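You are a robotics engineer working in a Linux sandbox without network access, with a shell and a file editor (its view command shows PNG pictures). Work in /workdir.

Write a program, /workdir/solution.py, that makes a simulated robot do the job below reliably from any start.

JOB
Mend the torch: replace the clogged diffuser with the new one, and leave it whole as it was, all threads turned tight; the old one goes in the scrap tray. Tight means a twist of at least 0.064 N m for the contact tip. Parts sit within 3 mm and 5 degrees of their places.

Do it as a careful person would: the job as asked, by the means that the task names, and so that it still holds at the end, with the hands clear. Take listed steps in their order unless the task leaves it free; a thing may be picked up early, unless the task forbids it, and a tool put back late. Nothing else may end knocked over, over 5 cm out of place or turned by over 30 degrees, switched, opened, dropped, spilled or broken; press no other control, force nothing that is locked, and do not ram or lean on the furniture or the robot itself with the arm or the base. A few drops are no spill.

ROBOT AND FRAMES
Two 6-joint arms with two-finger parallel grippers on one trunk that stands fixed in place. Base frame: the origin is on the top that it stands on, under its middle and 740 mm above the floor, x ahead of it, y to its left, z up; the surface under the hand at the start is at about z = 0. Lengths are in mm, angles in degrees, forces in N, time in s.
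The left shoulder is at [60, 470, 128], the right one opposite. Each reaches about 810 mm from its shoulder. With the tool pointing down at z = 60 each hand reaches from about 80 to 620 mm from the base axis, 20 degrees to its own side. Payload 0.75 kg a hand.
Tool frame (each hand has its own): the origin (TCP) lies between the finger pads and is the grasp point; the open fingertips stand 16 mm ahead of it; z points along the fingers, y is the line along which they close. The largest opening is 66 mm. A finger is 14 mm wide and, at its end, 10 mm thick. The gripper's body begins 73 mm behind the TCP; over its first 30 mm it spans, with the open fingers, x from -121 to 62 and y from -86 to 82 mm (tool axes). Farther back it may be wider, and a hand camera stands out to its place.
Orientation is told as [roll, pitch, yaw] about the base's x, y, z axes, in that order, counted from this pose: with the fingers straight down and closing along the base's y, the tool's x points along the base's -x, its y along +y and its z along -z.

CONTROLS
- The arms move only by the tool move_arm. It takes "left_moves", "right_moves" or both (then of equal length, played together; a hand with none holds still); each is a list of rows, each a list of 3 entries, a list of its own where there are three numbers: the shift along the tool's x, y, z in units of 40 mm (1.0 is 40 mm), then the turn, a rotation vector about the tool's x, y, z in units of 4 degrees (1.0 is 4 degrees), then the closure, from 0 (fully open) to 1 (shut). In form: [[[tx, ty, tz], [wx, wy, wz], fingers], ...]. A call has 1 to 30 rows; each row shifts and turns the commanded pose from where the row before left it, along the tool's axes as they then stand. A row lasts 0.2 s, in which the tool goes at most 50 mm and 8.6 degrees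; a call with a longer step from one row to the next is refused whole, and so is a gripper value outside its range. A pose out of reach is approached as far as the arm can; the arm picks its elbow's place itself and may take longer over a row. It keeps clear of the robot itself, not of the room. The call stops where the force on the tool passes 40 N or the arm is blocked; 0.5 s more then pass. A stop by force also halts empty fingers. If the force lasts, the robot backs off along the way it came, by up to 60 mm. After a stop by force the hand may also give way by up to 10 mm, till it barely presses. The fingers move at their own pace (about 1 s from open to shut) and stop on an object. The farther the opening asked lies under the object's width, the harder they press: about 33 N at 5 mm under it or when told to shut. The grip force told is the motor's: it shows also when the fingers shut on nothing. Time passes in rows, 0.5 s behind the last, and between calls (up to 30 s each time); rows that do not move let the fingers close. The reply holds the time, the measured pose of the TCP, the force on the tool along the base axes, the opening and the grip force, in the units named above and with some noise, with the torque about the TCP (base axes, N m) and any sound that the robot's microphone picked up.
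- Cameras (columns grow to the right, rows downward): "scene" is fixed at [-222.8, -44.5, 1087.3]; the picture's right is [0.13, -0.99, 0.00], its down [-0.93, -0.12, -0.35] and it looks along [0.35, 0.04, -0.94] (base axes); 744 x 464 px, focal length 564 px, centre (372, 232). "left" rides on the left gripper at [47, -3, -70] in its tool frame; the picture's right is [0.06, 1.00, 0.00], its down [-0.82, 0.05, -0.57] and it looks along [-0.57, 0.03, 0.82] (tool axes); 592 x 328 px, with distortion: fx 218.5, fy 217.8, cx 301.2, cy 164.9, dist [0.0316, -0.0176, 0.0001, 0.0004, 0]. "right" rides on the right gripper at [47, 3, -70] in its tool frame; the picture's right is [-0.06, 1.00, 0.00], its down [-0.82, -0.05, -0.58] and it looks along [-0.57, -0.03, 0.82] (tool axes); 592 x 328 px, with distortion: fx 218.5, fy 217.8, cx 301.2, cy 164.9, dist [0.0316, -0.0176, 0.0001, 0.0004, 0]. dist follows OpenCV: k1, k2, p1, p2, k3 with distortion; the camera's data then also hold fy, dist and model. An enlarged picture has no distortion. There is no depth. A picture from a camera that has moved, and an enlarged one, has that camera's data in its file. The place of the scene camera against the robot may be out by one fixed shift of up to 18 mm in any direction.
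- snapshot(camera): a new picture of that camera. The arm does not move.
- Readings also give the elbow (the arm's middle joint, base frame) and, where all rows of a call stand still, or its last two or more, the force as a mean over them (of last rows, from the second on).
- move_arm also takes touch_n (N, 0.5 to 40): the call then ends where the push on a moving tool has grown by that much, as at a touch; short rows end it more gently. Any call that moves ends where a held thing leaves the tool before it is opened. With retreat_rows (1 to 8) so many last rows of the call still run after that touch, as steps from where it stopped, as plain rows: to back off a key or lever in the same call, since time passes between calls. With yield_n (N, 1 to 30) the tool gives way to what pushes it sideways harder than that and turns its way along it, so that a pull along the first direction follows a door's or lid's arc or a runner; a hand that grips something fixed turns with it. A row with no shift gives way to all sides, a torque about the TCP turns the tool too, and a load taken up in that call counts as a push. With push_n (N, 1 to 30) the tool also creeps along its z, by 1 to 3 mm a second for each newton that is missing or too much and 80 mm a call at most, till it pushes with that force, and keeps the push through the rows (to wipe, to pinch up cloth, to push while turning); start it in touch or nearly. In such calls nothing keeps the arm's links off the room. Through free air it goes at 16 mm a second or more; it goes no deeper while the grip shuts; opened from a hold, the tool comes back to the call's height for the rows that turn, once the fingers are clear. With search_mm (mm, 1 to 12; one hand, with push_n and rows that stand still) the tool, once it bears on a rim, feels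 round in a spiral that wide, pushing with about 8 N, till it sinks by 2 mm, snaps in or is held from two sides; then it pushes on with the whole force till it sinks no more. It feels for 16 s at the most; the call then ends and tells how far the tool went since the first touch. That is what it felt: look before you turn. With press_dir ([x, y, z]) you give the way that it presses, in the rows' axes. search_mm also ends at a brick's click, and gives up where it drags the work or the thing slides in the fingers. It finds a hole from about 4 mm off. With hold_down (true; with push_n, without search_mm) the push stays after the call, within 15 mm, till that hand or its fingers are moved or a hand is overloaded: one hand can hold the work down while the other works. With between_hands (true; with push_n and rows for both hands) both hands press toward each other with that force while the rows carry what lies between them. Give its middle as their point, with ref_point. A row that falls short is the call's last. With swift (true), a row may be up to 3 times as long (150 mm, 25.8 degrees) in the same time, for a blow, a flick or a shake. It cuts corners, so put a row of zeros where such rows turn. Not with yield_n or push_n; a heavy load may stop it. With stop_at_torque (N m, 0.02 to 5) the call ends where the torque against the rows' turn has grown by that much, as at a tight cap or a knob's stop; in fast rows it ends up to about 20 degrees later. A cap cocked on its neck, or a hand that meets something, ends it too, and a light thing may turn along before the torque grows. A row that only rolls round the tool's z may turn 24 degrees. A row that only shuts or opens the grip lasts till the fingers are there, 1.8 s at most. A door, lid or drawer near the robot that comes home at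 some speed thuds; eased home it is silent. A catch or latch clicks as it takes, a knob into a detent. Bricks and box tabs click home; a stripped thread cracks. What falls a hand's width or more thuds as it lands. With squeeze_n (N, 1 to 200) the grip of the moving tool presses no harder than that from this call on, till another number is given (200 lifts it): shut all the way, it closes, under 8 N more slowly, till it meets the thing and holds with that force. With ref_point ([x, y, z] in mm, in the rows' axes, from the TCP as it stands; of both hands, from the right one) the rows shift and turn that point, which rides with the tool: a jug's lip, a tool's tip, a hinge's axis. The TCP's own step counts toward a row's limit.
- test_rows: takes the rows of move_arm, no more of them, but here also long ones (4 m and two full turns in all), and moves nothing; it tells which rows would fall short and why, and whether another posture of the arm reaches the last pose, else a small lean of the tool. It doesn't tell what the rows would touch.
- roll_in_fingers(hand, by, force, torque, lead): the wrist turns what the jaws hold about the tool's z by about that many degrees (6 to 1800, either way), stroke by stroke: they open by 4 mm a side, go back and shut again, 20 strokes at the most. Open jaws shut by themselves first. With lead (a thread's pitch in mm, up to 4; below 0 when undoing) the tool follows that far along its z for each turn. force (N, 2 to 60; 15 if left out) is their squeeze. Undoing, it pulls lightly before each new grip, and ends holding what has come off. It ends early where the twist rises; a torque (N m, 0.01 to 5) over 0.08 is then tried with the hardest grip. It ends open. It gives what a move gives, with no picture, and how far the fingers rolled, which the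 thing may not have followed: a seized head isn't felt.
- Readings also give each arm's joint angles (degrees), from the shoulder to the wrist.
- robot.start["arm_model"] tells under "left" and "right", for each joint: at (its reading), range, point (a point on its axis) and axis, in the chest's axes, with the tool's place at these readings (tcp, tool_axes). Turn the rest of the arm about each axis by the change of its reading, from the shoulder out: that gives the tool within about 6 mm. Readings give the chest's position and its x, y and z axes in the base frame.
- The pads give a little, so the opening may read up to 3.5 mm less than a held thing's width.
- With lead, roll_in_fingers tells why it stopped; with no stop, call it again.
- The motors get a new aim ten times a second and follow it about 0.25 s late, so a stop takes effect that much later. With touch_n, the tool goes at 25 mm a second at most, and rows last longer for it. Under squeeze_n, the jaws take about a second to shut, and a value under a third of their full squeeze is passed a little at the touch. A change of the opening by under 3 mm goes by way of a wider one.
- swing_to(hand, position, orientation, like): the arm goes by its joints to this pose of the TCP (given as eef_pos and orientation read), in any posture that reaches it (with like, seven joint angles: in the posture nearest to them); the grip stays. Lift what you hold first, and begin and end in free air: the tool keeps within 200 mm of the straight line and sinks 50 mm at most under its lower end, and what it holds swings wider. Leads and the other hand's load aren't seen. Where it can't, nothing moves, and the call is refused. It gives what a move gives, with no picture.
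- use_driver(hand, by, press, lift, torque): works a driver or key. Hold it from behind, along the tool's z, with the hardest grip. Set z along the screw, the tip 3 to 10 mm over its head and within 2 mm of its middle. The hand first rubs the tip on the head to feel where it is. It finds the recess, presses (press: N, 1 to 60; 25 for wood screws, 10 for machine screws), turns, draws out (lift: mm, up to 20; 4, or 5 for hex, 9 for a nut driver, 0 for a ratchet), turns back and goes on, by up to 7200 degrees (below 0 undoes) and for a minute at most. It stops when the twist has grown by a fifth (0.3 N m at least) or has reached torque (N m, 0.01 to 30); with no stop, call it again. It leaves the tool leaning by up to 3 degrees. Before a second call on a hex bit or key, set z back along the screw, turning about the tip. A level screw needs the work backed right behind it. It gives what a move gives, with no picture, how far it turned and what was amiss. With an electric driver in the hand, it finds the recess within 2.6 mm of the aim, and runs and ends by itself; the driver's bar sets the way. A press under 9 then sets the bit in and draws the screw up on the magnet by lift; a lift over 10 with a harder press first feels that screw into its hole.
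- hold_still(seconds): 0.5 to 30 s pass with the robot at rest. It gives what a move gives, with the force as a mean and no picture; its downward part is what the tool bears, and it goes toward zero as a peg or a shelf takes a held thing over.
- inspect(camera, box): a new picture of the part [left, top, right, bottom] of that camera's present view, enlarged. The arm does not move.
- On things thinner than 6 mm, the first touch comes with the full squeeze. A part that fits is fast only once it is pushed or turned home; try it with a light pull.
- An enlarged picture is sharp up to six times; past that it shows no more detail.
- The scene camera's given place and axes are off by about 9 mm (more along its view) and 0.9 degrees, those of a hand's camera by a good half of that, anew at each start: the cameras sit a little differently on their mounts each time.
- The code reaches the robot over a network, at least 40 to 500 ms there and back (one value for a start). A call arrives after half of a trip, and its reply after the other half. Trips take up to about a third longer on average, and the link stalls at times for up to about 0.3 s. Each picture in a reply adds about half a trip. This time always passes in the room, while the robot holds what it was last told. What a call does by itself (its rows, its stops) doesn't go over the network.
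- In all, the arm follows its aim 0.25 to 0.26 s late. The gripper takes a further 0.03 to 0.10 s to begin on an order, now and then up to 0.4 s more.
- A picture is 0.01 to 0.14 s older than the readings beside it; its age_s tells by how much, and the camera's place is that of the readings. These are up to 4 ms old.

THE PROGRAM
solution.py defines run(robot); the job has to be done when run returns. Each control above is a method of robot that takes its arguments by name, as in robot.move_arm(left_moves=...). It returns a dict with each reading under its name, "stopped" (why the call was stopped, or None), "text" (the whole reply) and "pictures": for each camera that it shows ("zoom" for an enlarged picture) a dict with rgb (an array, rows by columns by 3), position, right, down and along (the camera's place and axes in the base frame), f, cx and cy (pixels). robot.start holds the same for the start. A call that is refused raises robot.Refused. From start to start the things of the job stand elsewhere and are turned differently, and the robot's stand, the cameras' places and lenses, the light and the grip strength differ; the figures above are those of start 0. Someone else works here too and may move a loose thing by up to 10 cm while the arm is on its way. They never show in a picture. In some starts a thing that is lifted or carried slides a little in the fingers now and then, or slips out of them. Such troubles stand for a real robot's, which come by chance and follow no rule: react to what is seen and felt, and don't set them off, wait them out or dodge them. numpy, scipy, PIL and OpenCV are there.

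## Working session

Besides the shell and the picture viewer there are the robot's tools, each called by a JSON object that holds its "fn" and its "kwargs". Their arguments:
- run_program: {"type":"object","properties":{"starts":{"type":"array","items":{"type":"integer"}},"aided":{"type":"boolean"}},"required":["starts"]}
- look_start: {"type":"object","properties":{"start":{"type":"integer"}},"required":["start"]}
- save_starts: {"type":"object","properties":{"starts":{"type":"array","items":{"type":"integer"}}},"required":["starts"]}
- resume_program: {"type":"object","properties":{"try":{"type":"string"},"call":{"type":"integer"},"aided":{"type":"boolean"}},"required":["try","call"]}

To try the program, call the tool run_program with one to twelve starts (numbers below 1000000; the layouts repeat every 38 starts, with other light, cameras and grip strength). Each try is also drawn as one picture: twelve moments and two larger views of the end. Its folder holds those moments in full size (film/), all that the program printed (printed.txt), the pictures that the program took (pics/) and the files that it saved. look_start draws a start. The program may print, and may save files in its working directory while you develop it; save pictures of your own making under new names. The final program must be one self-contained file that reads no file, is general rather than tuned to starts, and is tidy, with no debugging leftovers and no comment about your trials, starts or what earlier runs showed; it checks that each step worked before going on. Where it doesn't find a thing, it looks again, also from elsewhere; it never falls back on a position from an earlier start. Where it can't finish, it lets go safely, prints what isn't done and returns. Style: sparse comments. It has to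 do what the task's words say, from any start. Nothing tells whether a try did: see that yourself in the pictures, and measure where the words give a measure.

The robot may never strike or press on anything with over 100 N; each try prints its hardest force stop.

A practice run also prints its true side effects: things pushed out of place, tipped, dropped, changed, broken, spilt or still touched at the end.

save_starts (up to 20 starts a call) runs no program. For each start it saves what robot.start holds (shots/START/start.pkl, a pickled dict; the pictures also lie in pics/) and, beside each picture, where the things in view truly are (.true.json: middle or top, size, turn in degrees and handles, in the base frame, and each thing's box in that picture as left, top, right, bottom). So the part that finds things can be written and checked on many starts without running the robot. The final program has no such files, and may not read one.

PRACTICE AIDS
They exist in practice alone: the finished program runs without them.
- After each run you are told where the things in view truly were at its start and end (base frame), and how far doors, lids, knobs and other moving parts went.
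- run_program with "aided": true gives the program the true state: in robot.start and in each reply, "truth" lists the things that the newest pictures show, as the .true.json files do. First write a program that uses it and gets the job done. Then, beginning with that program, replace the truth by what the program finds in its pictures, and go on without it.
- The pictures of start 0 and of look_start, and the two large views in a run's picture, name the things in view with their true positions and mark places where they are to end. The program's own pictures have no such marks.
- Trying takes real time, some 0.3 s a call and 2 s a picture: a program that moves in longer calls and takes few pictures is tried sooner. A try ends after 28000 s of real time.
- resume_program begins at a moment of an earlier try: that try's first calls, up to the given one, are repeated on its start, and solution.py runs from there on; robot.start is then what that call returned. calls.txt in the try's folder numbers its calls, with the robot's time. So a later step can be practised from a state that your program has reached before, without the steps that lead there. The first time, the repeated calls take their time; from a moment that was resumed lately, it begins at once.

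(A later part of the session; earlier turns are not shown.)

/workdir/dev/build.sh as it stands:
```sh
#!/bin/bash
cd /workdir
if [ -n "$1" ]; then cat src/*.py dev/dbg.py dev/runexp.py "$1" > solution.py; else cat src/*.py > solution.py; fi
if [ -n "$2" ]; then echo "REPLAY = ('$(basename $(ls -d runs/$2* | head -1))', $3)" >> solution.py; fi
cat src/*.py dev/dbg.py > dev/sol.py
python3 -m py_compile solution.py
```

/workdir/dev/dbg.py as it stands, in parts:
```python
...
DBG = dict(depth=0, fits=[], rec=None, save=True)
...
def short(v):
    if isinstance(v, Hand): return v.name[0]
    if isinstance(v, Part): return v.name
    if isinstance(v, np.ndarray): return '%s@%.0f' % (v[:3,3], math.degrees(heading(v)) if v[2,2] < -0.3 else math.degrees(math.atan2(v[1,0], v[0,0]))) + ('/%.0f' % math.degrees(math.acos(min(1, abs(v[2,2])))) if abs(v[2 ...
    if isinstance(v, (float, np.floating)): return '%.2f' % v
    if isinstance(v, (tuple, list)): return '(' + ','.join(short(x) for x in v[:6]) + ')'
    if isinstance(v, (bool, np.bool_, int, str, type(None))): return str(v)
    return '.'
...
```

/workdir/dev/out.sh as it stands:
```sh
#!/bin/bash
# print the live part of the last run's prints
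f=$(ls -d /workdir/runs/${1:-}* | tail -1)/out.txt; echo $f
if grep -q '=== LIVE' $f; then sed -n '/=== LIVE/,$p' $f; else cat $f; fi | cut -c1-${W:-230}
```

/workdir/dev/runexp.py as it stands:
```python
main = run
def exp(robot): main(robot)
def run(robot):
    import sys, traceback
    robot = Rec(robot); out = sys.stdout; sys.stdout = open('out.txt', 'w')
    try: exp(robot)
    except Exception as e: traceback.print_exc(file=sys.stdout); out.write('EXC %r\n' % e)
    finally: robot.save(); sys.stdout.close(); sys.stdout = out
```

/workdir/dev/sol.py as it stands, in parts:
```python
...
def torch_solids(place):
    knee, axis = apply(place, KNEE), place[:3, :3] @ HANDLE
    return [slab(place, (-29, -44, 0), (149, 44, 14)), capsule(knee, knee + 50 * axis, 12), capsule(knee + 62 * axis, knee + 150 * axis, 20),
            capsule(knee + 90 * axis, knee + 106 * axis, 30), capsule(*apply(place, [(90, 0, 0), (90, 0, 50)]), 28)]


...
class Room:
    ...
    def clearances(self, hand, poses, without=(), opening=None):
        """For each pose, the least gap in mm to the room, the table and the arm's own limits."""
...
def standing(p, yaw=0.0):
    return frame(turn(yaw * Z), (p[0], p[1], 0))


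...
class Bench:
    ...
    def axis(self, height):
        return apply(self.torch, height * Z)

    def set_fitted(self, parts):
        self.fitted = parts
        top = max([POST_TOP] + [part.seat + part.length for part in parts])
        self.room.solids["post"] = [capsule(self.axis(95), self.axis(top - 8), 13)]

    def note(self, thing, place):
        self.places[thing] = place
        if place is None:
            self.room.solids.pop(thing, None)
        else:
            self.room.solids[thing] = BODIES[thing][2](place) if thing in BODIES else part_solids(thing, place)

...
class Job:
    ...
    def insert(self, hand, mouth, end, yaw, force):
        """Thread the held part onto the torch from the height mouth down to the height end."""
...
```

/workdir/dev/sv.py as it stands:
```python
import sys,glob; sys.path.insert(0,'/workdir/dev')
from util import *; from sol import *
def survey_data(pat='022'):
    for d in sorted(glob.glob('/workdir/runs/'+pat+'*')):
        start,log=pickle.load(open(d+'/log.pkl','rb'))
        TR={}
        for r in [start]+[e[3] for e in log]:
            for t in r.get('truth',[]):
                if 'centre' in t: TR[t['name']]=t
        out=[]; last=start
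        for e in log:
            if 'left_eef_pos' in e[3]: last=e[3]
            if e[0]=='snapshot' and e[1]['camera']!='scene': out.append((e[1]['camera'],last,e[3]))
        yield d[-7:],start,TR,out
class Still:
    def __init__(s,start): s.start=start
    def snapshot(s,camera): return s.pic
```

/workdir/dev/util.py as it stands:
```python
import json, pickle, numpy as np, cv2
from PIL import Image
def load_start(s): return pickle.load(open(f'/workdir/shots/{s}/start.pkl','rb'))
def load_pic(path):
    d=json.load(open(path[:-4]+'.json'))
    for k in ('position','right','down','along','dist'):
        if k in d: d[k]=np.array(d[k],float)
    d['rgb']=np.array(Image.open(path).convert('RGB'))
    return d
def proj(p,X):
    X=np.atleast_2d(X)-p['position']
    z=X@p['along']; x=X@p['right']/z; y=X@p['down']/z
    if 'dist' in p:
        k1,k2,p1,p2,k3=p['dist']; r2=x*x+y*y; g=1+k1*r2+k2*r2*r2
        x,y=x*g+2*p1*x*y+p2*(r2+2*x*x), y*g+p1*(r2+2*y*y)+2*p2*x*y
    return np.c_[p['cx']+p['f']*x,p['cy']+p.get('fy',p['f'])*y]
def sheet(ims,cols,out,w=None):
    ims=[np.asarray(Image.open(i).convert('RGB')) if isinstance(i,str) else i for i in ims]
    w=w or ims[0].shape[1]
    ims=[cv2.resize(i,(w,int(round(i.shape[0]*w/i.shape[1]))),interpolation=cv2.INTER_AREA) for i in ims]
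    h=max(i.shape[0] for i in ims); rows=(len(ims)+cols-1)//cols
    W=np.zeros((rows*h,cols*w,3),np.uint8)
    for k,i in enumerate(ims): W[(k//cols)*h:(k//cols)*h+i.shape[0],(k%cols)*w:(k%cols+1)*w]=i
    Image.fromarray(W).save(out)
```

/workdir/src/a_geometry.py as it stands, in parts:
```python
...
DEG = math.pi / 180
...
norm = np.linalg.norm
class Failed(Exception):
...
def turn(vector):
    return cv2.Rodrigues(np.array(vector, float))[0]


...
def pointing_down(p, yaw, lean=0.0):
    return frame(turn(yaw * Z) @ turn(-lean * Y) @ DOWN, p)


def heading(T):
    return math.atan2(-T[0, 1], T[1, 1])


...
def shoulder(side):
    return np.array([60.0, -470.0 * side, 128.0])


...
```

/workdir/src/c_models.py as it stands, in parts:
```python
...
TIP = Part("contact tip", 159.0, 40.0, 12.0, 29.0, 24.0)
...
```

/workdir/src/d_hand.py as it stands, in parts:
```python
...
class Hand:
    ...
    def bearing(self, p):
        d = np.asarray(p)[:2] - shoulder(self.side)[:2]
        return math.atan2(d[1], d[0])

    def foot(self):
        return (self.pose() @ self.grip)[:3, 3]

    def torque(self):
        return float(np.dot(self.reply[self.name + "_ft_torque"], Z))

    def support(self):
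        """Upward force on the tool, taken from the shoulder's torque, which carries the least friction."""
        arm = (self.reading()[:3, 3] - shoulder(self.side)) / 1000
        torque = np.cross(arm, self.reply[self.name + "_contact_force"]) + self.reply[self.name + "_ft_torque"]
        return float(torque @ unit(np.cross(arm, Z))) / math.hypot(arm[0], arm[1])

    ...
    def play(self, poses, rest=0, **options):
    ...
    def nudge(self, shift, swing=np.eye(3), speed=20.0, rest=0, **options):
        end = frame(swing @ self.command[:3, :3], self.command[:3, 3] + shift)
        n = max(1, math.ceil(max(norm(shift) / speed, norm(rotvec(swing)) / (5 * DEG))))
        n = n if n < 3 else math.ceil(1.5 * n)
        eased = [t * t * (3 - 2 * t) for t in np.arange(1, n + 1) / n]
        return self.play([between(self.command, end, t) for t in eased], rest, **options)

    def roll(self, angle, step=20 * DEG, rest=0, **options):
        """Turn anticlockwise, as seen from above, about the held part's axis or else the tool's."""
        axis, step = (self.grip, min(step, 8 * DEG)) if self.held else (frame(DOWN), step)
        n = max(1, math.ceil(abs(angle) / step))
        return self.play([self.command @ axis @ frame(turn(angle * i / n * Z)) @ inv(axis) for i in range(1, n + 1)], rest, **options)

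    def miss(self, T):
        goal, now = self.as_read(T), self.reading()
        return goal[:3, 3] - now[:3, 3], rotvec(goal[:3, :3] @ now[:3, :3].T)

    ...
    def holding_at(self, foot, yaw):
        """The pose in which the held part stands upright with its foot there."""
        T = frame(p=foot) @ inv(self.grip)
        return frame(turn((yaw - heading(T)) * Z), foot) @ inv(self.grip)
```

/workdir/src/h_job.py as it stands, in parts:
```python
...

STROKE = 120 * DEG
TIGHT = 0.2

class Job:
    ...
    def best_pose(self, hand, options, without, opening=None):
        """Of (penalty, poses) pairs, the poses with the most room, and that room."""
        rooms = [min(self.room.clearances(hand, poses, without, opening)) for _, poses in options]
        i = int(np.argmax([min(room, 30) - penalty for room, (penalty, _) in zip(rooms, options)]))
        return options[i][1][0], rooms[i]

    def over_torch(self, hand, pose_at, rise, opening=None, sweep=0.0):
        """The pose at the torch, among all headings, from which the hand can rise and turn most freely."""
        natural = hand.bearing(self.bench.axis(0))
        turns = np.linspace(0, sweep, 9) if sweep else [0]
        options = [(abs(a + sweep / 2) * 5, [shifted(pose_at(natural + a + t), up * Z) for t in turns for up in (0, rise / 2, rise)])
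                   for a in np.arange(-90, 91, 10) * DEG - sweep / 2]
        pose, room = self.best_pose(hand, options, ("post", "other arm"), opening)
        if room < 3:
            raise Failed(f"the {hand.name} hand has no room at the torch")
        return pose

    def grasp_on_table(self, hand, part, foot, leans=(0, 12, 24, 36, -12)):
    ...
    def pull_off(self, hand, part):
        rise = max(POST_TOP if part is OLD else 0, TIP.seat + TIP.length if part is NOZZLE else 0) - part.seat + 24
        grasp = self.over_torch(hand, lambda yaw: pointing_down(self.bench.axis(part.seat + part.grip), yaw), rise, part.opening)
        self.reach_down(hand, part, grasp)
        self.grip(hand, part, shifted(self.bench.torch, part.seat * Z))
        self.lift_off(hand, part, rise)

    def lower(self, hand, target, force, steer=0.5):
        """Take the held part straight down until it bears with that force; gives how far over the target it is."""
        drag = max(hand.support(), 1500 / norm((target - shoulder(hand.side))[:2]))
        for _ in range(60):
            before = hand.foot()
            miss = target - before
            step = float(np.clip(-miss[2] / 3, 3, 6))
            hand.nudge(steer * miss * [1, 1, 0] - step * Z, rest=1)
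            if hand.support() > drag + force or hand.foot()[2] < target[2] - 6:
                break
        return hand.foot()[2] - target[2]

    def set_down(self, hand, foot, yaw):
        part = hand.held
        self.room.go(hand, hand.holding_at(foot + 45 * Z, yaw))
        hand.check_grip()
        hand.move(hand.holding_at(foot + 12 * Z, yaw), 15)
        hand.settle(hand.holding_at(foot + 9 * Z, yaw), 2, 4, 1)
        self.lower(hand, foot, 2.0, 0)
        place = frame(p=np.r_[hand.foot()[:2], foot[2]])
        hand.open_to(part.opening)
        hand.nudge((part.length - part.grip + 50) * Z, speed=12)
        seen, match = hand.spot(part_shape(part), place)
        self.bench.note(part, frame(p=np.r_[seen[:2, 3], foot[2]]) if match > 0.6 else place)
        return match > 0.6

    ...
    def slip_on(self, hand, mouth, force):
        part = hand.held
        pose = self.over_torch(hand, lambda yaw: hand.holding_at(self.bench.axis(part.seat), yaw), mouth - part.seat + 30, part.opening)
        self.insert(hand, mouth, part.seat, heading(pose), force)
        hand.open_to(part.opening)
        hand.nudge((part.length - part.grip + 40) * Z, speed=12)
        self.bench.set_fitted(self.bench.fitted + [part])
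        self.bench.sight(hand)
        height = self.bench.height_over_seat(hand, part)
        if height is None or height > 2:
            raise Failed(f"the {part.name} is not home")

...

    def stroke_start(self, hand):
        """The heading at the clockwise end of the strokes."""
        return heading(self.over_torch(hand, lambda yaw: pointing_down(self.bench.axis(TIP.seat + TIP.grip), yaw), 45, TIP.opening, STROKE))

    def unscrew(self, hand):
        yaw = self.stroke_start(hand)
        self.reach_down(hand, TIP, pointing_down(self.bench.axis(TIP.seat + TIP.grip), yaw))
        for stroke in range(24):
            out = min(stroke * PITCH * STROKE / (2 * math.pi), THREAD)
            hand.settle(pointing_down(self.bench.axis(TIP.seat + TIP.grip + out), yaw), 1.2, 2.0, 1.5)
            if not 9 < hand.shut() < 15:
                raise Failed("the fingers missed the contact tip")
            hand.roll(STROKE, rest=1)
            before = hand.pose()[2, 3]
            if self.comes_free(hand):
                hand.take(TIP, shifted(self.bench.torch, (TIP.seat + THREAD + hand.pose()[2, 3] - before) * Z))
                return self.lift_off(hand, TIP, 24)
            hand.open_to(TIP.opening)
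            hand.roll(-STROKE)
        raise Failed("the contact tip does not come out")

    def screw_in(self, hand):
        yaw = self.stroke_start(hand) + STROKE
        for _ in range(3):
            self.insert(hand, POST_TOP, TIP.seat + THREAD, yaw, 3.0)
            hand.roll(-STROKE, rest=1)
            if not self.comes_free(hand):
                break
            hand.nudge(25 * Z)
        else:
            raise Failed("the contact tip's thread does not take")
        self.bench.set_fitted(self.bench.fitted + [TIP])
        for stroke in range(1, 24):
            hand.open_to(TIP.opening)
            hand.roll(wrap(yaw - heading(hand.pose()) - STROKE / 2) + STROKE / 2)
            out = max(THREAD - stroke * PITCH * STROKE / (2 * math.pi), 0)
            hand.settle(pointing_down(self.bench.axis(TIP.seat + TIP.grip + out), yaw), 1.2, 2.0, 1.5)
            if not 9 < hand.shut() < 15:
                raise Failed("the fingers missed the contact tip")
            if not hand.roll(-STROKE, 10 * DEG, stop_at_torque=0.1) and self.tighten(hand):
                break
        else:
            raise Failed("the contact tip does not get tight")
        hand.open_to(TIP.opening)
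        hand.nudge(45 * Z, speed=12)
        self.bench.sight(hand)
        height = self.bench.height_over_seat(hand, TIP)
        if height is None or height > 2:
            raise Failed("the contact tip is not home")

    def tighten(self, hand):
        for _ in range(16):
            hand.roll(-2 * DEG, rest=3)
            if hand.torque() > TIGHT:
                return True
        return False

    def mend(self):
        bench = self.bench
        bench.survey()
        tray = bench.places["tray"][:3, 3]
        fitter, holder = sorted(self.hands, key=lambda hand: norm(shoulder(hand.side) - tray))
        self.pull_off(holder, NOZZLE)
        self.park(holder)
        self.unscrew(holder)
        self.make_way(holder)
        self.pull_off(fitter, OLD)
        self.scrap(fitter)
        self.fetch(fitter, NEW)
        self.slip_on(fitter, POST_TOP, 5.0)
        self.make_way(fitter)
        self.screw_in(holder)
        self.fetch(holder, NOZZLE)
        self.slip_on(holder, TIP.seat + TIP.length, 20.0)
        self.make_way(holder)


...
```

```bash
cd /workdir && python3 - <<'E'
p='/workdir/src/h_job.py'; s=open(p).read()
s=s.replace("STROKE = 120 * DEG\n","")
s=s.replace('''        pose, room = self.best_pose(hand, options, ("post", "other arm"), opening)
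        if room < 3:
            raise Failed(f"the {hand.name} hand has no room at the torch")
        return pose
''','''        return self.best_pose(hand, options, ("post", "other arm"), opening)
''')
s=s.replace("rise, part.opening)\n        self.reach_down","rise, part.opening)[0]\n        self.reach_down")
s=s.replace("mouth - part.seat + 30, part.opening)\n","mouth - part.seat + 30, part.opening)[0]\n")
a=s.index('    def stroke_start'); b=s.index('    def unscrew')
s=s[:a]+'''    def strokes(self, hand):
        """The heading at the clockwise end of the strokes, and their sweep: two flats of the hexagon, or one where room is short."""
        for sweep in (120 * DEG, 60 * DEG):
            pose, room = self.over_torch(hand, lambda yaw: pointing_down(self.bench.axis(TIP.seat + TIP.grip), yaw), 45, TIP.opening, sweep)
            if room > 18:
                break
        return heading(pose), sweep

'''+s[b:]
s=s.replace("yaw = self.stroke_start(hand)\n","yaw, sweep = self.strokes(hand)\n").replace("yaw = self.stroke_start(hand) + STROKE\n","yaw, sweep = self.strokes(hand)\n        yaw += sweep\n").replace("STROKE","sweep")
s=s.replace("for stroke in range(24):","for stroke in range(40):").replace("for stroke in range(1, 24):","for stroke in range(1, 40):")
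open(p,'w').write(s)
E
dev/build.sh dev/e0.py
```

```text
(no output)
```

{"fn": "run_program", "kwargs": {"starts": [0], "aided": true}}

```text
start 0: the program ran to its end; ended at 520 s after 388 calls; force stops 0; side effects: none; picture: runs/023_start0/film.png
truly, at the start (base frame, mm): new diffuser middle [74.0, -202.0, 11.0], turned 156.0 degrees; contact tip middle [145.0, -10.0, 179.0], turned -90.0 degrees; steel gas nozzle middle [145.0, -10.0, 163.0], turned -90.0 degrees; scrap tray top [165.0, -270.0, 4.0], turned -90.0 degrees; scrap tray middle [165.0, -270.0, 15.0], turned -90.0 degrees; leaflet middle [426.0, -57.0, 133.0], turned -78.0 degrees; tip block middle [165.0, -140.0, 8.0], turned -90.0 degrees
truly, at the end (base frame, mm): new diffuser middle [145.0, -10.0, 156.0], turned 88.0 degrees; contact tip middle [145.0, -10.0, 179.0], turned -81.0 degrees; steel gas nozzle middle [145.0, -9.0, 163.0], turned -75.0 degrees; clogged diffuser middle [168.0, -269.0, 15.0], turned -18.0 degrees; scrap tray top [165.0, -270.0, 4.0], turned -90.0 degrees; scrap tray middle [165.0, -270.0, 15.0], turned -90.0 degrees; tip block middle [165.0, -140.0, 8.0], turned -90.0 degrees; leaflet middle [426.0, -57.0, 133.0], turned -78.0 degrees
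```

```bash
cd /workdir && W=200 dev/out.sh | grep -v -E "route|comes_free = False"
```

```text
/workdir/runs/023_start0/out.txt
#0 > survey() t=0
  #4 calibrate = True |  m0.97/68 new[74,-202,11]/0 con[145,-10,179]/0 ste[145,-10,163]/0
  #18 calibrate = True |  m0.96/68 new[74,-202,11]/0 con[145,-10,179]/0 ste[145,-10,163]/0
  #29 note(tray,[ 164.9 -271.5    0. ]@91) = None |  
  #29 note(block,[ 165.1 -138.5    0. ]@89) = None |  
  #29 note(leaflet,[427.2 -57.    0. ]@102) = None |  
  #29 note(new diffuser,[  73.4 -196.8    0. ]@0) = None |  
#29 > pull_off(l,nozzle) t=56
  #29 over_torch = ([143.6  -7.3 178. ]@-80,57.07) |  
  #32 sight = True | l [144.9  -2.7 230.2] yaw -80 tilt [0.4 0.3] sup -2.1 tz 0.00 w 45.6 m0.87/236 new[74,-202,11]/0 con[145,-10,179]/0 ste[145,-10,163]/0
  #39 sight = True | l [143.6  -7.4 176.4] yaw -80 tilt [-0.   0.1] sup 1.1 tz 0.01 w 45.6 m0.96/227 new[74,-202,11]/0 con[145,-10,179]/0 ste[145,-10,163]/0
  #40 grip = None | l [143.2  -6.6 176.8] yaw -80 tilt [-0.  0.] sup -0.8 tz 0.05 w 24.8 foot [143.3  -7.4 125. ] 
  #41 ['heard: pop']
  #42 check_grip = 0.45 |  m0.93/99 new[74,-202,11]/0 con[145,-10,179]/0 ste[144,-11,271]/1 clo[145,-10,156]/0 grip [-1.2 -0.  51.6] [0.3 0. ]
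#42 > park(l) t=87
  #42 free_spot = [225.  184.2   0. ] |  
  #42 > set_down(l,[225.  184.2   0. ],-1.05) t=87
    #45 check_grip = 0.57 |  m0.90/99 new[74,-202,11]/0 con[145,-10,179]/0 ste[226,183,89]/1 grip [-1.   0.1 51.1] [ 0.3 -0.2]
    #50 lower = 1.70 | l [225.9 186.3  52.8] yaw -60 tilt [-0.2  0.1] sup 15.3 tz -0.04 w 24.7 foot [226.3 185.6   1.7] 
    #53 spot = ([226.4 185.5   1.7]@-0,0.80) | l [224.9 188.5 113.6] yaw -59 tilt [-1.   1.4] sup -3.6 tz 0.03 w 45.9 m0.80/120 new[74,-202,11]/0 con[145,-10,179]/0 ste[227,183,38]/0
    #53 note(nozzle,[226.4 185.5   0. ]@0) = None |  
#53 > unscrew(l) t=102
  #53 over_torch = ([143.6  -7.3 188. ]@-140,63.50) |  
  #57 sight = True | l [143.1 -10.4 226.9] yaw -140 tilt [-0.2  0.8] sup 0.5 tz -0.01 w 24.1 m0.96/279 new[74,-202,11]/0 con[145,-10,179]/0 ste[227,183,38]/0 clo[145,-10,156]/0
  #69 sight = True | l [143.7  -6.1 188.6] yaw -140 tilt [-0.1  0.3] sup -0.2 tz 0.01 w 24.1 m0.93/268 new[74,-202,11]/0 con[145,-10,179]/0 ste[227,183,38]/0 clo[145,-10,156]/0
  #153 comes_free = True | l [144.   -7.1 201.6] yaw -20 tilt [ 0.4 -0.2] sup -2.7 tz 0.01 w 11.6 
  #155 check_grip = 0.61 |  m0.94/81 new[74,-202,11]/0 con[144,-10,222]/1 ste[227,183,38]/0 clo[145,-10,156]/0 grip [-0.1  0.2 29.1] [-0.1 -0.2]
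#155 > make_way(l) t=228
#157 > pull_off(r,clogged diffuser) t=234
  #157 over_torch = ([143.6  -7.3 166. ]@80,44.45) |  
  #160 sight = True | r [146.9  -8.2 201.2] yaw 79 tilt [ 0.1 -0.7] sup -2.6 tz -0.03 w 37.9 m0.97/313 new[74,-202,11]/0 con[295,301,123]/1 ste[227,183,38]/0 clo[145,-10,156]/0
  #176 sight = True | r [144.3  -7.9 169.1] yaw 80 tilt [0. 0.] sup -0.3 tz 0.00 w 37.9 m0.96/293 new[74,-202,11]/0 con[295,302,122]/0 ste[227,183,38]/0 clo[145,-10,156]/0
  #183 grip = None | r [144.   -6.9 167.8] yaw 80 tilt [0.2 0.2] sup 2.0 tz 0.01 w 16.5 foot [143.9  -7.4 145. ] 
  #185 check_grip = 2.03 |  m0.90/60 new[74,-202,11]/0 con[294,302,122]/0 ste[227,183,38]/0 clo[145,-12,199]/1 grip [-0.3 -0.2 24.6] [-1.2  0.1]
#185 > scrap(r) t=261
  #187 note(tray,[ 171.  -266.9    0. ]@98) = None |  
  #189 note(tray,[ 167.5 -268.5    0. ]@98) = None |  
  #189 > set_down(r,[ 167.5 -268.5    4. ],2.64) t=277
    #191 check_grip = 0.19 |  m0.90/60 new[74,-202,11]/0 con[294,302,121]/0 ste[227,183,38]/0 clo[171,-272,61]/1 grip [-0.3 -0.2 24.8] [-1.3  0.5]
    #197 lower = -2.12 | r [ 168.1 -266.2   26.6] yaw 151 tilt [-1.   0.6] sup 16.6 tz 0.02 w 16.5 foot [ 167.5 -265.6    1.9] 
    #200 spot = ([ 168.2 -265.7    3.7]@0,0.86) | r [ 165.2 -271.6   69.9] yaw 151 tilt [-1.5 -0.8] sup -3.2 tz -0.01 w 37.5 m0.86/85 new[74,-202,11]/0 con[294,302,121]/0 ste[227,183,38]/0 clo[168,-26
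    #200 note(clogged diffuser,[ 168.2 -265.7    4. ]@0) = None |  
#200 > fetch(r,new diffuser) t=292
  #201 grasp_on_table = ([  73.4 -196.8   21. ]@147,30.00) |  
  #204 spot = ([  73.2 -200.     0.7]@0,0.94) | r [  73.3 -193.3   81. ] yaw 147 tilt [-0.  -0.6] sup 0.2 tz 0.01 w 37.5 m0.94/85 new[74,-202,11]/0 con[294,302,121]/0 ste[227,183,38]/0 clo[168,-269,15
  #207 spot = ([  72.7 -199.7   -1.3]@0,0.93) | r [  73.1 -200.7   52.8] yaw 147 tilt [-0.   0.3] sup 2.0 tz -0.01 w 37.5 m0.93/85 new[74,-202,11]/0 con[294,302,121]/0 ste[227,183,38]/0 clo[168,-269,1
  #213 spot = ([  72.9 -199.8   -1.1]@-0,0.87) | r [  72.8 -199.    19.8] yaw 147 tilt [ 0.2 -0. ] sup 1.1 tz 0.04 w 37.5 m0.87/85 new[74,-202,11]/0 con[295,302,121]/0 ste[227,183,38]/0 clo[168,-269,1
  #214 grip = None | r [  72.6 -199.3   19.7] yaw 147 tilt [0.1 0. ] sup 3.4 tz 0.02 w 16.3 foot [  73.  -199.5    0. ] 
  #214 note(new diffuser,None) = None |  
  #216 check_grip = 1.34 |  m0.82/56 new[73,-207,49]/1 con[295,302,121]/0 ste[227,183,38]/0 clo[168,-269,15]/0 grip [ 0.6 -0.1 21.1] [-0.8  0.2]
#216 > slip_on(r,166.70,5.00) t=308
  #216 over_torch = ([143.6  -7.1 166.1]@80,30.20) |  
  #216 > insert(r,166.70,145.00,1.39,5.00) t=308
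    #219 sight = True | r [145.2  -3.4 211.2] yaw 79 tilt [-0.1 -0.4] sup 0.6 tz -0.04 w 16.3 foot [145.2  -4.1 190.1] m0.95/234 new[146,-7,203]/0 con[295,302,121]/0 ste[227,183,38]/0 clo[168,-269,15]
    #220 check_grip = 0.19 |  m0.77/56 new[146,-7,203]/0 con[295,302,121]/0 ste[227,183,38]/0 clo[168,-269,15]/0 grip [ 0.5 -0.1 21.2] [-0.9  0.4]
    #223 sight = True | r [142.8  -7.2 196.2] yaw 80 tilt [-0.3  1. ] sup 0.8 tz 0.03 w 16.3 foot [142.7  -7.4 174.9] m0.97/182 new[144,-11,187]/1 con[295,302,121]/0 ste[227,183,38]/0 clo[168,-269,15]
    #242 lower = -1.66 | r [143.8  -6.5 164.6] yaw 80 tilt [0.2 2.5] sup 8.3 tz 0.02 w 16.3 foot [143.8  -6.1 143.3] 
  #245 sight = True | r [142.9 -11.8 196.3] yaw 80 tilt [-0.1  0.8] sup -2.3 tz -0.01 w 37.7 m0.95/329 new[145,-10,156]/0 con[295,302,121]/0 ste[227,183,38]/0 clo[168,-269,15]/0
  #246 height_over_seat = -0.39 |  m1.00/85 new[145,-10,156]/0 con[295,302,121]/0 ste[227,183,38]/0 clo[168,-269,15]/0
#246 > make_way(r) t=335
#248 > screw_in(l) t=340
  #248 over_torch = ([143.6  -7.3 188. ]@-140,45.65) |  
  #248 > insert(l,166.70,163.00,-0.35,3.00) t=340
    #251 sight = True | l [143.4  -8.4 226.4] yaw -20 tilt [ 1.1 -0.2] sup -1.5 tz -0.04 w 11.6 foot [144.1  -8.3 197.3] m0.90/291 new[145,-10,156]/0 con[145,-11,218]/1 ste[227,183,38]/0 clo[168,-269,
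    #252 check_grip = 0.15 |  m0.98/81 new[145,-10,156]/0 con[145,-11,218]/1 ste[227,183,38]/0 clo[168,-269,15]/0 grip [-0.2  0.3 29.1] [-0.  -0.3]
    #257 sight = True | l [144.   -7.4 202.1] yaw -20 tilt [ 0.  -0.4] sup 0.4 tz -0.03 w 11.6 foot [144.3  -7.5 173. ] m0.92/273 new[145,-10,156]/0 con[145,-10,194]/1 ste[227,183,38]/0 clo[168,-269,1
    #271 lower = -0.70 | l [143.8  -7.6 191.4] yaw -20 tilt [-0.  -0.6] sup 6.3 tz -0.05 w 11.6 foot [144.1  -7.7 162.3] 
  #325 ['stopped in row 12 (left hand): the torque grew by the amount asked; the commanded pose is now the measured one']
  #328 tighten = True | l [142.9  -7.5 188.6] yaw -143 tilt [-0.3  0. ] sup 1.9 tz 0.29 w 11.5 
  #331 sight = True | l [143.4  -6.6 236. ] yaw -145 tilt [ 0.1 -0.3] sup -1.3 tz -0.01 w 24.5 m0.94/291 new[145,-10,156]/0 con[145,-10,179]/0 ste[227,183,38]/0 clo[168,-269,15]/0
  #332 height_over_seat = 0.48 |  m1.00/46 new[145,-10,156]/0 con[145,-10,179]/0 ste[227,183,38]/0 clo[168,-269,15]/0
#332 > fetch(l,nozzle) t=459
  #333 grasp_on_table = ([226.4 185.5  53. ]@-75,40.59) |  
  #336 spot = ([226.6 185.    2.2]@0,0.88) | l [223.9 183.1 131.9] yaw -75 tilt [-0.9  0.3] sup 0.0 tz -0.02 w 46.5 m0.88/120 new[145,-10,156]/0 con[145,-10,179]/0 ste[227,183,38]/0 clo[168,-269,15]/0
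  #339 spot = ([227.  184.9   1.4]@0,0.88) | l [228.  185.9 108.1] yaw -74 tilt [ 0.2 -0.4] sup 2.9 tz 0.01 w 46.5 m0.88/121 new[145,-10,156]/0 con[145,-10,179]/0 ste[227,183,38]/0 clo[168,-269,15]/0
  #344 spot = ([227.3 184.7   0. ]@-0,0.88) | l [226.5 184.4  51. ] yaw -75 tilt [-0.3 -0.1] sup 2.6 tz -0.04 w 46.5 m0.88/121 new[145,-10,156]/0 con[145,-10,179]/0 ste[227,183,38]/0 clo[168,-269,15]/
  #345 grip = None | l [226.9 184.8  50.9] yaw -75 tilt [-0.1  0. ] sup 5.2 tz 0.01 w 25.6 foot [226.9 184.6   0. ] 
  #345 note(nozzle,None) = None |  
  #347 check_grip = 1.34 |  m0.94/100 new[145,-10,156]/0 con[145,-10,179]/0 ste[225,188,75]/1 clo[168,-269,15]/0 grip [-0.   0.2 49.6] [ 0.4 -0.2]
#347 > slip_on(l,199.00,20.00) t=476
  #347 over_torch = ([143.6  -7.7 174.6]@-80,8.20) |  
  #347 > insert(l,199.00,125.00,-1.40,20.00) t=476
    #350 sight = True | l [144.8  -9.6 280.5] yaw -80 tilt [0.  0.5] sup -2.9 tz 0.03 w 25.6 foot [145.1  -9.1 231. ] m0.94/216 new[145,-10,156]/0 con[145,-10,179]/0 ste[146,-12,270]/0 clo[168,-269,15
    #351 check_grip = 0.29 |  m0.94/99 new[145,-10,156]/0 con[145,-10,179]/0 ste[146,-12,270]/0 clo[168,-269,15]/0 grip [-0.1  0.  49.7] [ 0.3 -0.1]
    #354 sight = True | l [143.8  -7.2 256.4] yaw -80 tilt [0.  0.3] sup 1.4 tz 0.01 w 25.6 foot [143.9  -7.  206.7] m0.97/186 new[145,-10,156]/0 con[145,-10,179]/0 ste[145,-9,245]/0 clo[168,-269,15]/
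      #378 ['heard: snap']
    #382 lower = -0.60 | l [143.1  -5.7 173.9] yaw -82 tilt [ 0.8 -5.5] sup 25.6 tz -0.06 w 25.2 foot [143.9 -10.5 124.4] 
  #385 sight = True | l [144.2   2.8 206.5] yaw -81 tilt [-0.1 -0.1] sup -2.0 tz -0.01 w 46.4 m0.90/246 new[145,-10,156]/0 con[145,-10,179]/0 ste[145,-9,163]/2 clo[168,-269,15]/0
  #386 height_over_seat = -1.52 |  m0.80/121 new[145,-10,156]/0 con[145,-10,179]/0 ste[145,-9,163]/2 clo[168,-269,15]/0
#386 > make_way(l) t=515
```

```bash
cd /workdir; cp solution.py dev/v1.py; W=200 dev/out.sh 019 | sed -e 's/np.float64//g' | cut -c1-190 | tail -34; python3 - <<'E'
import pickle
start,log=pickle.load(open('/workdir/runs/023_start0/log.pkl','rb'))
for i in range(316,330):
    n,kw,_,r=log[i]
    if n=='move_arm': print(i+1,len(kw['left_moves']),kw['left_moves'][0],r['left_joint angles'][6],r['left_ft_torque'],r['left_grip_width'],r['left_grasp_force'])
E
```

```text
/workdir/runs/019_start0/out.txt
#1 ccw 269.3 [133.9, -11.9, 194.0] j6 58.7 w 11.7 32.6 tz -0.06  [] [('con', [145.0, -10.0, 183.0], 0, -138.0)]
#3 cw 272.7 [141.7, -10.4, 193.7] j6 -60.0 w 11.6 33.1 tz 0.05  [] [('con', [145.0, -10.0, 183.0], 0, 102.0)]
#5 pull 274.2 [141.7, -10.5, 193.8] j6 -60.1 w 11.6 32.8 tz 0.11  [] [('con', [145.0, -10.0, 183.0], 0, 102.0)]
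#7 back 275.2 [141.7, -10.6, 193.8] j6 -60.1 w 11.6 32.6 tz 0.02  [] [('con', [145.0, -10.0, 183.0], 0, 101.0)]
#11 roll 282.4 [139.1, -12.9, 190.5] j6 -60.1 w 11.8 18.9 tz 0.03  [] [('con', [145.0, -10.0, 182.0], 0, -19.0)]
#15 roll 290.0 [140.2, -11.9, 189.4] j6 -59.5 w 12.0 18.2 tz 0.04  [] [('con', [145.0, -10.0, 182.0], 0, -139.0)]
#19 roll 296.9 [139.8, -12.5, 189.5] j6 -60.3 w 11.4 19.4 tz 0.04  [] [('con', [145.0, -10.0, 182.0], 0, 100.0)]
#23 roll 304.1 [140.0, -11.9, 190.3] j6 -59.9 w 11.6 18.1 tz 0.06  [] [('con', [145.0, -10.0, 181.0], 0, -19.0)]
#27 roll 311.0 [140.2, -11.7, 191.1] j6 -60.0 w 11.9 18.7 tz 0.03  [] [('con', [145.0, -10.0, 181.0], 0, -139.0)]
#31 roll 318.4 [140.0, -11.8, 192.2] j6 -60.0 w 11.7 18.7 tz 0.07  [] [('con', [145.0, -10.0, 181.0], 0, 101.0)]
#35 roll 325.6 [140.0, -11.8, 193.2] j6 -60.0 w 11.7 19.3 tz 0.02  [] [('con', [145.0, -10.0, 180.0], 0, -19.0)]
#39 roll 332.5 [140.6, -11.5, 192.6] j6 -60.2 w 11.6 18.8 tz 0.06  [] [('con', [145.0, -10.0, 180.0], 0, -139.0)]
#43 roll 339.9 [139.5, -12.1, 193.2] j6 -60.1 w 11.4 19.2 tz 0.01  [] [('con', [145.0, -10.0, 180.0], 0, 101.0)]
#47 roll 347.8 [140.4, -11.3, 193.0] j6 -59.8 w 11.8 18.8 tz 0.05  [] [('con', [145.0, -10.0, 179.0], 0, -19.0)]
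#51 roll 355.2 [139.9, -11.8, 192.7] j6 -57.2 w 12.0 19.0 tz -0.05 stopped in row 12 (left hand): the torque grew by the amount asked; th [] [('con', [145.0, -10.0, 179.0], 0, -134.0)]
#53 hold 357.9 [139.9, -11.8, 192.8] j6 -56.9 w 12.0 18.7 tz 0.02  [] [('con', [145.0, -10.0, 179.0], 0, -134.0)]
#56 more 360.9 [140.0, -11.9, 192.8] j6 -57.3 w 11.6 33.4 tz 0.08  [] [('con', [145.0, -10.0, 179.0], 0, -134.0)]
#58 more 362.9 [140.1, -11.9, 192.8] j6 -58.3 w 11.6 32.5 tz 0.18  [] [('con', [145.0, -10.0, 179.0], 0, -135.0)]
#60 more 364.9 [140.1, -11.9, 192.8] j6 -59.0 w 11.6 33.3 tz 0.07  [] [('con', [145.0, -10.0, 179.0], 0, -136.0)]
#62 more 367.0 [140.1, -11.9, 192.8] j6 -60.1 w 11.6 32.9 tz 0.11  [] [('con', [145.0, -10.0, 179.0], 0, -137.0)]
#64 more 369.0 [140.1, -11.9, 192.8] j6 -61.1 w 11.6 33.1 tz 0.13  [] [('con', [145.0, -10.0, 179.0], 0, -138.0)]
#66 more 371.1 [140.1, -12.0, 192.8] j6 -62.3 w 11.6 33.0 tz 0.13  [] [('con', [145.0, -10.0, 179.0], 0, -139.0)]
#68 more 373.1 [140.2, -12.0, 192.8] j6 -63.1 w 11.6 32.9 tz 0.09  [] [('con', [145.0, -10.0, 179.0], 0, -140.0)]
#70 more 375.1 [140.2, -12.0, 192.8] j6 -64.1 w 11.6 33.7 tz 0.16  [] [('con', [145.0, -10.0, 179.0], 0, -141.0)]
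#72 more 377.2 [140.4, -12.0, 192.8] j6 -66.3 w 11.7 33.6 tz 0.32  [] [('con', [145.0, -10.0, 179.0], 0, -141.0)]
#74 more 379.2 [140.5, -12.2, 192.9] j6 -68.7 w 11.8 33.1 tz 0.31  [] [('con', [145.0, -10.0, 179.0], 0, -141.0)]
#76 more 381.3 [140.6, -12.3, 192.9] j6 -72.0 w 11.6 32.9 tz 0.37  [] [('con', [145.0, -10.0, 179.0], 0, -141.0)]
#78 more 383.3 [140.5, -12.4, 192.9] j6 -74.9 w 12.1 32.4 tz 0.32  [] [('con', [145.0, -10.0, 179.0], 0, -141.0)]
#80 more 385.4 [140.8, -12.4, 192.9] j6 -77.7 w 12.6 32.7 tz 0.31  [] [('con', [145.0, -10.0, 179.0], 0, -141.0)]
#82 more 387.4 [140.5, -12.6, 193.0] j6 -81.1 w 12.7 32.8 tz 0.27  [] [('con', [145.0, -10.0, 179.0], 0, -141.0)]
#84 more 389.4 [140.5, -12.6, 193.1] j6 -84.5 w 12.6 33.0 tz 0.21  [] [('con', [145.0, -10.0, 179.0], 0, -141.0)]
#86 more 391.5 [140.8, -12.6, 193.1] j6 -87.6 w 12.7 33.3 tz 0.22  [] [('con', [145.0, -10.0, 179.0], 0, -141.0)]
317 12 [[0.0, 0.0, -0.0], [0.0, 0.0, 2.5], 1.0] -60.3 [-0.17, 0.06, 0.02] 11.2 32.6
318 1 [[0.0, -0.0, -0.0], [-0.0, 0.0, 0.0], 0.6363636363636364] -60.9 [0.03, -0.02, 0.03] 24.4 0.0
319 7 [[0.0, -0.0, -0.0], [-0.0, 0.0, -4.28712], 0.6363636363636364] 59.1 [0.15, 0.04, -0.01] 24.4 0.1
320 2 [[-0.0, 0.0, -0.0], [0.0, 0.0, 0.0], 1.0] 59.2 [0.13, 0.02, -0.01] 11.4 32.8
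321 12 [[-0.0, 0.0, -0.0], [0.0, -0.0, 2.5], 1.0] -60.4 [0.15, 0.06, 0.01] 11.4 32.5
322 1 [[0.0, 0.0, -0.0], [0.0, -0.0, -0.0], 0.6363636363636364] -60.5 [-0.15, 0.0, 0.04] 24.2 0.0
323 6 [[0.0, 0.0, -0.0], [0.0, -0.0, -4.98504], 0.6363636363636364] 58.5 [-0.11, -0.09, 0.04] 24.2 0.0
324 2 [[-0.0, 0.0, -0.0], [-0.0, 0.0, 0.0], 1.0] 58.8 [0.0, -0.01, -0.01] 11.4 33.5
325 12 [[-0.0, 0.0, -0.0], [-0.0, 0.0, 2.5], 1.0] -59.9 [0.22, 0.05, -0.09] 11.4 32.7
326 4 [[0.0, 0.0, 0.0], [0.0, 0.0, 0.5], 1.0] -60.7 [0.33, 0.01, 0.12] 11.4 32.6
327 4 [[-0.0, 0.0, 0.0], [-0.0, -0.0, 0.5], 1.0] -62.6 [0.13, -0.06, 0.16] 11.4 33.1
328 4 [[0.0, 0.0, 0.0], [-0.0, -0.0, 0.5], 1.0] -63.9 [0.18, -0.07, 0.29] 11.5 32.6
329 1 [[-0.0, 0.0, 0.0], [0.0, 0.0, 0.0], 0.6363636363636364] -65.7 [0.15, 0.03, 0.04] 24.5 0.0
330 6 [[-0.00403, 0.00057, -0.08323], [0.0, 0.0, 0.0], 0.6363636363636364] -65.6 [-0.14, -0.07, -0.01] 24.5 0.1
```

```bash
cd /workdir && python3 - <<'E'
p='/workdir/src/h_job.py'; s=open(p).read()
a=s.index('    def lower('); b=s.index('    def set_down')
s=s[:a]+'''    def lower(self, hand, target, force, steer=0.5):
        """Take the held part straight down until it bears with that force, and ease off; gives how far over the target it is."""
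        radius, yaw = norm((target - shoulder(hand.side))[:2]), heading(hand.pose())
        drag, least = max(hand.support(), 1500 / radius), radius / 160
        for _ in range(70):
            height = hand.foot()[2] - target[2]
            shift, swing = hand.miss(hand.holding_at(target + height * Z, yaw))
            hand.nudge(steer * shift * [1, 1, 0] - np.clip(height / 4, least, 6) * Z, turn(0.6 * swing), rest=1)
            if hand.support() > drag + force or hand.foot()[2] < target[2] - 6:
                break
        height = hand.foot()[2] - target[2]
        for _ in range(8):
            if hand.support() < drag + 2:
                break
            shift, swing = hand.miss(hand.holding_at(target + height * Z, yaw))
            hand.nudge(steer * shift * [1, 1, 0] + least * max(1, (hand.support() - drag) / 8) * Z, turn(0.8 * swing), rest=1)
        return height

'''+s[b:]
a=s.index('    def tighten('); b=s.index('    def mend')
s=s[:a]+'''    def tighten(self, hand):
        """Turn on by small steps until the thread stands fast against the wrist."""
        for _ in range(20):
            hand.roll(-1.5 * DEG, rest=3)
            if hand.torque() > TIGHT and hand.play([], 4) and hand.torque() > TIGHT:
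                return True
        return False

'''+s[b:]
open(p,'w').write(s)
E
dev/build.sh dev/e0.py
cat > dev/brief.sh <<'E'
#!/bin/bash
# one-screen summary of the runs with this prefix
for d in /workdir/runs/$1*; do echo "== $(basename $d) $(grep -E '^#[0-9]+ > ' $d/out.txt | tail -1)"; grep -E "raised|\['|Error|not done|height_over|tighten|lower" $d/out.txt | grep -v -E "heard: (pop|snap)'\]|torque grew" | sed -e 's/^ *//' -e 's/ new\[.*//' | cut -c1-${W:-130} | head -${N:-14}; done
E
chmod +x dev/brief.sh
```

```text
(no output)
```

{"fn": "run_program", "kwargs": {"starts": [1,5,10,28], "aided": true}}

```text
start 1: the program ran to its end; ended at 336 s after 214 calls; force stops 0; side effects: contact tip is still touched; picture: runs/024_start1/film.png
truly, at the start (base frame, mm): steel gas nozzle middle [145.0, -10.0, 163.0], turned -90.0 degrees; scrap tray top [165.0, -270.0, 4.0], turned -90.0 degrees; leaflet middle [378.0, -52.0, 133.0], turned -84.0 degrees; scrap tray middle [165.0, -270.0, 15.0], turned -90.0 degrees; tip block middle [165.0, -140.0, 8.0], turned -90.0 degrees
truly, at the end (base frame, mm): new diffuser middle [224.0, 89.0, 11.0], turned -147.0 degrees; contact tip middle [345.0, 389.0, 122.0], turned -76.0 degrees; steel gas nozzle middle [38.0, 191.0, 38.0], turned -106.0 degrees; clogged diffuser middle [169.0, -269.0, 15.0], turned -18.0 degrees; scrap tray top [165.0, -270.0, 4.0], turned -90.0 degrees; scrap tray middle [165.0, -270.0, 15.0], turned -90.0 degrees; tip block middle [165.0, -140.0, 8.0], turned -90.0 degrees; leaflet middle [378.0, -52.0, 133.0], turned -84.0 degrees
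EXC Failed('the right hand has no room to pick up the new diffuser')

start 5: the program ran to its end; ended at 310 s after 204 calls; force stops 0; side effects: contact tip is still touched; picture: runs/024_start5/film.png
truly, at the start (base frame, mm): new diffuser middle [192.0, 221.0, 11.0], turned 175.0 degrees; steel gas nozzle middle [105.0, -40.0, 163.0], turned 90.0 degrees; scrap tray top [85.0, 220.0, 4.0], turned 90.0 degrees; scrap tray middle [85.0, 220.0, 15.0], turned 90.0 degrees
truly, at the end (base frame, mm): new diffuser middle [258.0, 266.0, 11.0], turned 174.0 degrees; contact tip middle [266.0, -270.0, 126.0], turned 106.0 degrees; steel gas nozzle middle [221.0, -244.0, 38.0], turned 60.0 degrees; clogged diffuser middle [87.0, 218.0, 15.0], turned 14.0 degrees; scrap tray top [85.0, 220.0, 4.0], turned 90.0 degrees; scrap tray middle [85.0, 220.0, 15.0], turned 90.0 degrees; tip block middle [85.0, 90.0, 8.0], turned 90.0 degrees
EXC Failed('the new diffuser is not where it was')

start 10: the program ran to its end; ended at 761 s after 603 calls; force stops 0; side effects: none; picture: runs/024_start10/film.png
truly, at the start (base frame, mm): new diffuser middle [206.0, 150.0, 11.0], turned -100.0 degrees; steel gas nozzle middle [55.0, 10.0, 163.0], turned 90.0 degrees; scrap tray top [35.0, 270.0, 4.0], turned 90.0 degrees
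truly, at the end (base frame, mm): contact tip middle [55.0, 10.0, 179.0], turned 109.0 degrees; steel gas nozzle middle [55.0, 10.0, 163.0], turned 99.0 degrees; clogged diffuser middle [33.0, 270.0, 15.0], turned 112.0 degrees; scrap tray top [35.0, 270.0, 4.0], turned 90.0 degrees; scrap tray middle [35.0, 270.0, 15.0], turned 90.0 degrees; tip block middle [35.0, 140.0, 8.0], turned 90.0 degrees; leaflet middle [-234.0, 78.0, 133.0], turned 81.0 degrees

start 28: the program ran to its end; ended at 729 s after 491 calls; force stops 0; side effects: none; picture: runs/024_start28/film.png
truly, at the start (base frame, mm): new diffuser middle [-1.0, -102.0, 11.0], turned -47.0 degrees; steel gas nozzle middle [145.0, -10.0, 163.0], turned -90.0 degrees; scrap tray top [165.0, -270.0, 4.0], turned -90.0 degrees; scrap tray middle [165.0, -270.0, 15.0], turned -90.0 degrees; tip block middle [165.0, -140.0, 8.0], turned -90.0 degrees; leaflet middle [441.0, -70.0, 133.0], turned -107.0 degrees
truly, at the end (base frame, mm): new diffuser middle [145.0, -10.0, 156.0], turned -21.0 degrees; contact tip middle [145.0, -10.0, 179.0], turned -97.0 degrees; steel gas nozzle middle [145.0, -11.0, 163.0], turned -90.0 degrees; clogged diffuser middle [169.0, -268.0, 15.0], turned -16.0 degrees; scrap tray top [165.0, -270.0, 4.0], turned -90.0 degrees; scrap tray middle [165.0, -270.0, 15.0], turned -90.0 degrees; tip block middle [165.0, -140.0, 8.0], turned -90.0 degrees; leaflet middle [441.0, -70.0, 133.0], turned -107.0 degrees
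```

```bash
cd /workdir; dev/brief.sh 024
```

```text
== 024_start1 #213 > fetch(r,new diffuser) t=334
#52 lower = 1.72 | l [ 37.1 190.1  52.9] yaw -95 tilt [-0.1  2.4] sup 5.6 tz -0.01 w 25.0 foot [ 36.9 190.8   1.7] 
#210 lower = -1.15 | r [ 172.5 -267.9   23.7] yaw 151 tilt [-0.5  0.4] sup 7.2 tz -0.04 w 16.6 foot [ 170.8 -266.9    2.8] 
#214 fetch raised Failed('the right hand has no room to pick up the new diffuser')
== 024_start10 #601 > make_way(r) t=752
#64 lower = 1.00 | r [ -80.2 -170.6   51. ] yaw 115 tilt [ 0.3 -0.3] sup 2.4 tz 0.00 w 25.1 foot [ -80.1 -170.7    1.1] 
#312 lower = 0.12 | l [ 29.6 272.2  27.7] yaw -9 tilt [ 0.9 -0.2] sup 9.0 tz -0.05 w 16.7 foot [ 31.5 272.1   4.2] 
#355 lower = -2.10 | l [ 51.2  11.4 162.7] yaw -31 tilt [-0.  -0.5] sup 4.6 tz -0.03 w 16.7 foot [ 51.9  11.2 142.9] 
#359 height_over_seat = -0.61 |  m0.87/85
#383 lower = -0.14 | r [ 51.4  11.6 194.2] yaw 51 tilt [-0.4  0.5] sup -2.4 tz -0.02 w 11.4 foot [ 51.4  11.9 162.9] 
#529 tighten = True | r [ 51.6  11.8 186.6] yaw 45 tilt [ 0.  -0.3] sup 0.6 tz 0.26 w 11.7 
#533 height_over_seat = 0.31 |  m0.93/46
#597 lower = 0.19 | r [ 51.6  12.2 175.9] yaw 61 tilt [-0.9 -0.4] sup 1.7 tz 0.12 w 25.3 foot [ 51.2  11.4 124.9] 
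#601 height_over_seat = 1.00 |  m0.83/121
== 024_start28 #489 > make_way(l) t=722
#64 lower = 1.11 | l [275.7  93.5  53.3] yaw -60 tilt [-0.5  1.3] sup 4.2 tz 0.00 w 25.3 foot [275.3  94.6   1.1] 
#69 ['left hand out of reach, approached as far as the arm can: row 26 (row 26: the arm is stretched; short by 3.0 m']
#234 lower = -0.85 | r [ 167.  -263.6   24.2] yaw 154 tilt [-0.7  0.4] sup 5.6 tz -0.02 w 16.8 foot [ 165.9 -262.8    3.3] 
#278 lower = -1.36 | r [138.5  -6.1 163.7] yaw 81 tilt [ 5.8 33. ] sup 3.5 tz 0.01 w 16.7 foot [138.9  -4.7 143.7] 
#282 height_over_seat = -1.13 |  m0.87/86
#317 lower = 1.81 | l [138.5  -6.1 195.1] yaw -21 tilt [-0.1  0.2] sup 3.8 tz -0.01 w 11.5 foot [139.   -6.2 164.8] 
#415 tighten = True | l [139.7  -6.3 187.4] yaw -39 tilt [0.1 0.2] sup 0.0 tz 0.22 w 11.7 
#419 height_over_seat = 0.31 |  m0.85/46
#485 lower = -0.45 | l [138.7  -6.6 173.7] yaw -81 tilt [-0.4  1. ] sup -0.1 tz -0.04 w 25.3 foot [138.6  -5.7 124.8] 
#489 height_over_seat = -1.00 |  m0.84/121
== 024_start5 #199 > fetch(l,new diffuser) t=299
#58 lower = 1.39 | r [ 220.8 -239.8   52.7] yaw 55 tilt [-0.  0.] sup 6.8 tz -0.05 w 25.2 foot [ 219.8 -241.     1.4] 
#196 lower = -1.93 | l [ 82.2 222.   25.1] yaw -161 tilt [0.4 0.2] sup 5.9 tz -0.03 w 16.6 foot [ 81.5 221.6   2.1] 
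#204 fetch raised Failed('the new diffuser is not where it was')
```

```bash
cd /workdir && grep -E "note|grasp_on" runs/024_start1/out.txt | cut -c1-120; cat > dev/t3.py <<'E'
from sv import *
import io,contextlib
DBG['rec']=type('R',(),dict(log=[],last={}))
with contextlib.redirect_stdout(io.StringIO()):
    J=Job(Still(load_start(1))); B=J.bench; B.torch=standing([145,-10],90*DEG); J.room.solids['torch']=torch_solids(B.torch); B.set_fitted([])
    B.note('leaflet',standing([378,-52],-84*DEG))
p=np.array([224,89,0.])
for h in J.hands:
    R=[]
    for lean in range(-30,49,6):
        for a in range(-180,180,6):
            P=[pointing_down(p+(21+u)*Z,h.bearing(p)+a*DEG,lean*DEG) for u in (0,30,60)]
            R.append((J.room.clearances(h,P,('other arm',),38).min(),lean,a))
    R.sort(reverse=True); print(h.name,[(round(c),l,a) for c,l,a in R[:14]])
E
cd dev; python3 t3.py; cd ..; python3 - <<'E'
import sys,glob; sys.path.insert(0,'/workdir/dev')
from util import *
start,log=pickle.load(open('runs/024_start28/log.pkl','rb'))
I=[i for i,e in enumerate(log) if e[0]=='inspect']
out=open('runs/024_start28/out.txt').read()
import re
ids=[int(m) for m in re.findall(r'#(\d+) (?:spot|height_over_seat)',out)]
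print(ids)
sheet(['runs/024_start28/o%03d.jpg'%i for i in ids],4,'pics/t.png',440)
E
```

```text
  #30 note(tray,[ 171.3 -268.2    0. ]@91) = None |  
  #30 note(block,[ 170.6 -138.6    0. ]@92) = None |  
  #30 note(leaflet,[384.  -49.5   0. ]@96) = None |  
  #30 note(new diffuser,[225.7  93.    0. ]@0) = None |  
    #55 note(nozzle,[ 37.4 190.5   0. ]@0) = None |  
  #195 note(tray,[ 170.3 -268.8    0. ]@89) = None |  
  #198 note(tray,[ 169.  -267.8    0. ]@89) = None |  
    #213 note(clogged diffuser,[ 172.5 -267.7    4. ]@0) = None |  
  #214 grasp_on_table = ([225.7  93.   21. ]@59/12,-1.53) |  
left [(6, 0, -132), (6, 0, -138), (5, 0, -126), (4, 0, -108), (4, 0, -120), (3, 0, -114), (3, -6, -138), (2, 0, -102), (2, 0, -90), (2, -6, -132), (1, 0, -144), (1, 0, -96), (0, -6, -144), (-1, 6, -78)]
right [(7, 0, 84), (6, 0, 90), (5, 0, 114), (4, 0, 96), (4, -6, 84), (3, 0, 108), (3, 0, 102), (3, 0, 78), (2, 0, 120), (1, 0, 126), (1, 0, 132), (1, -6, 90), (-1, 6, 84), (-2, 0, 72)]
[67, 237, 242, 245, 248, 282, 419, 424, 427, 436, 489]
```

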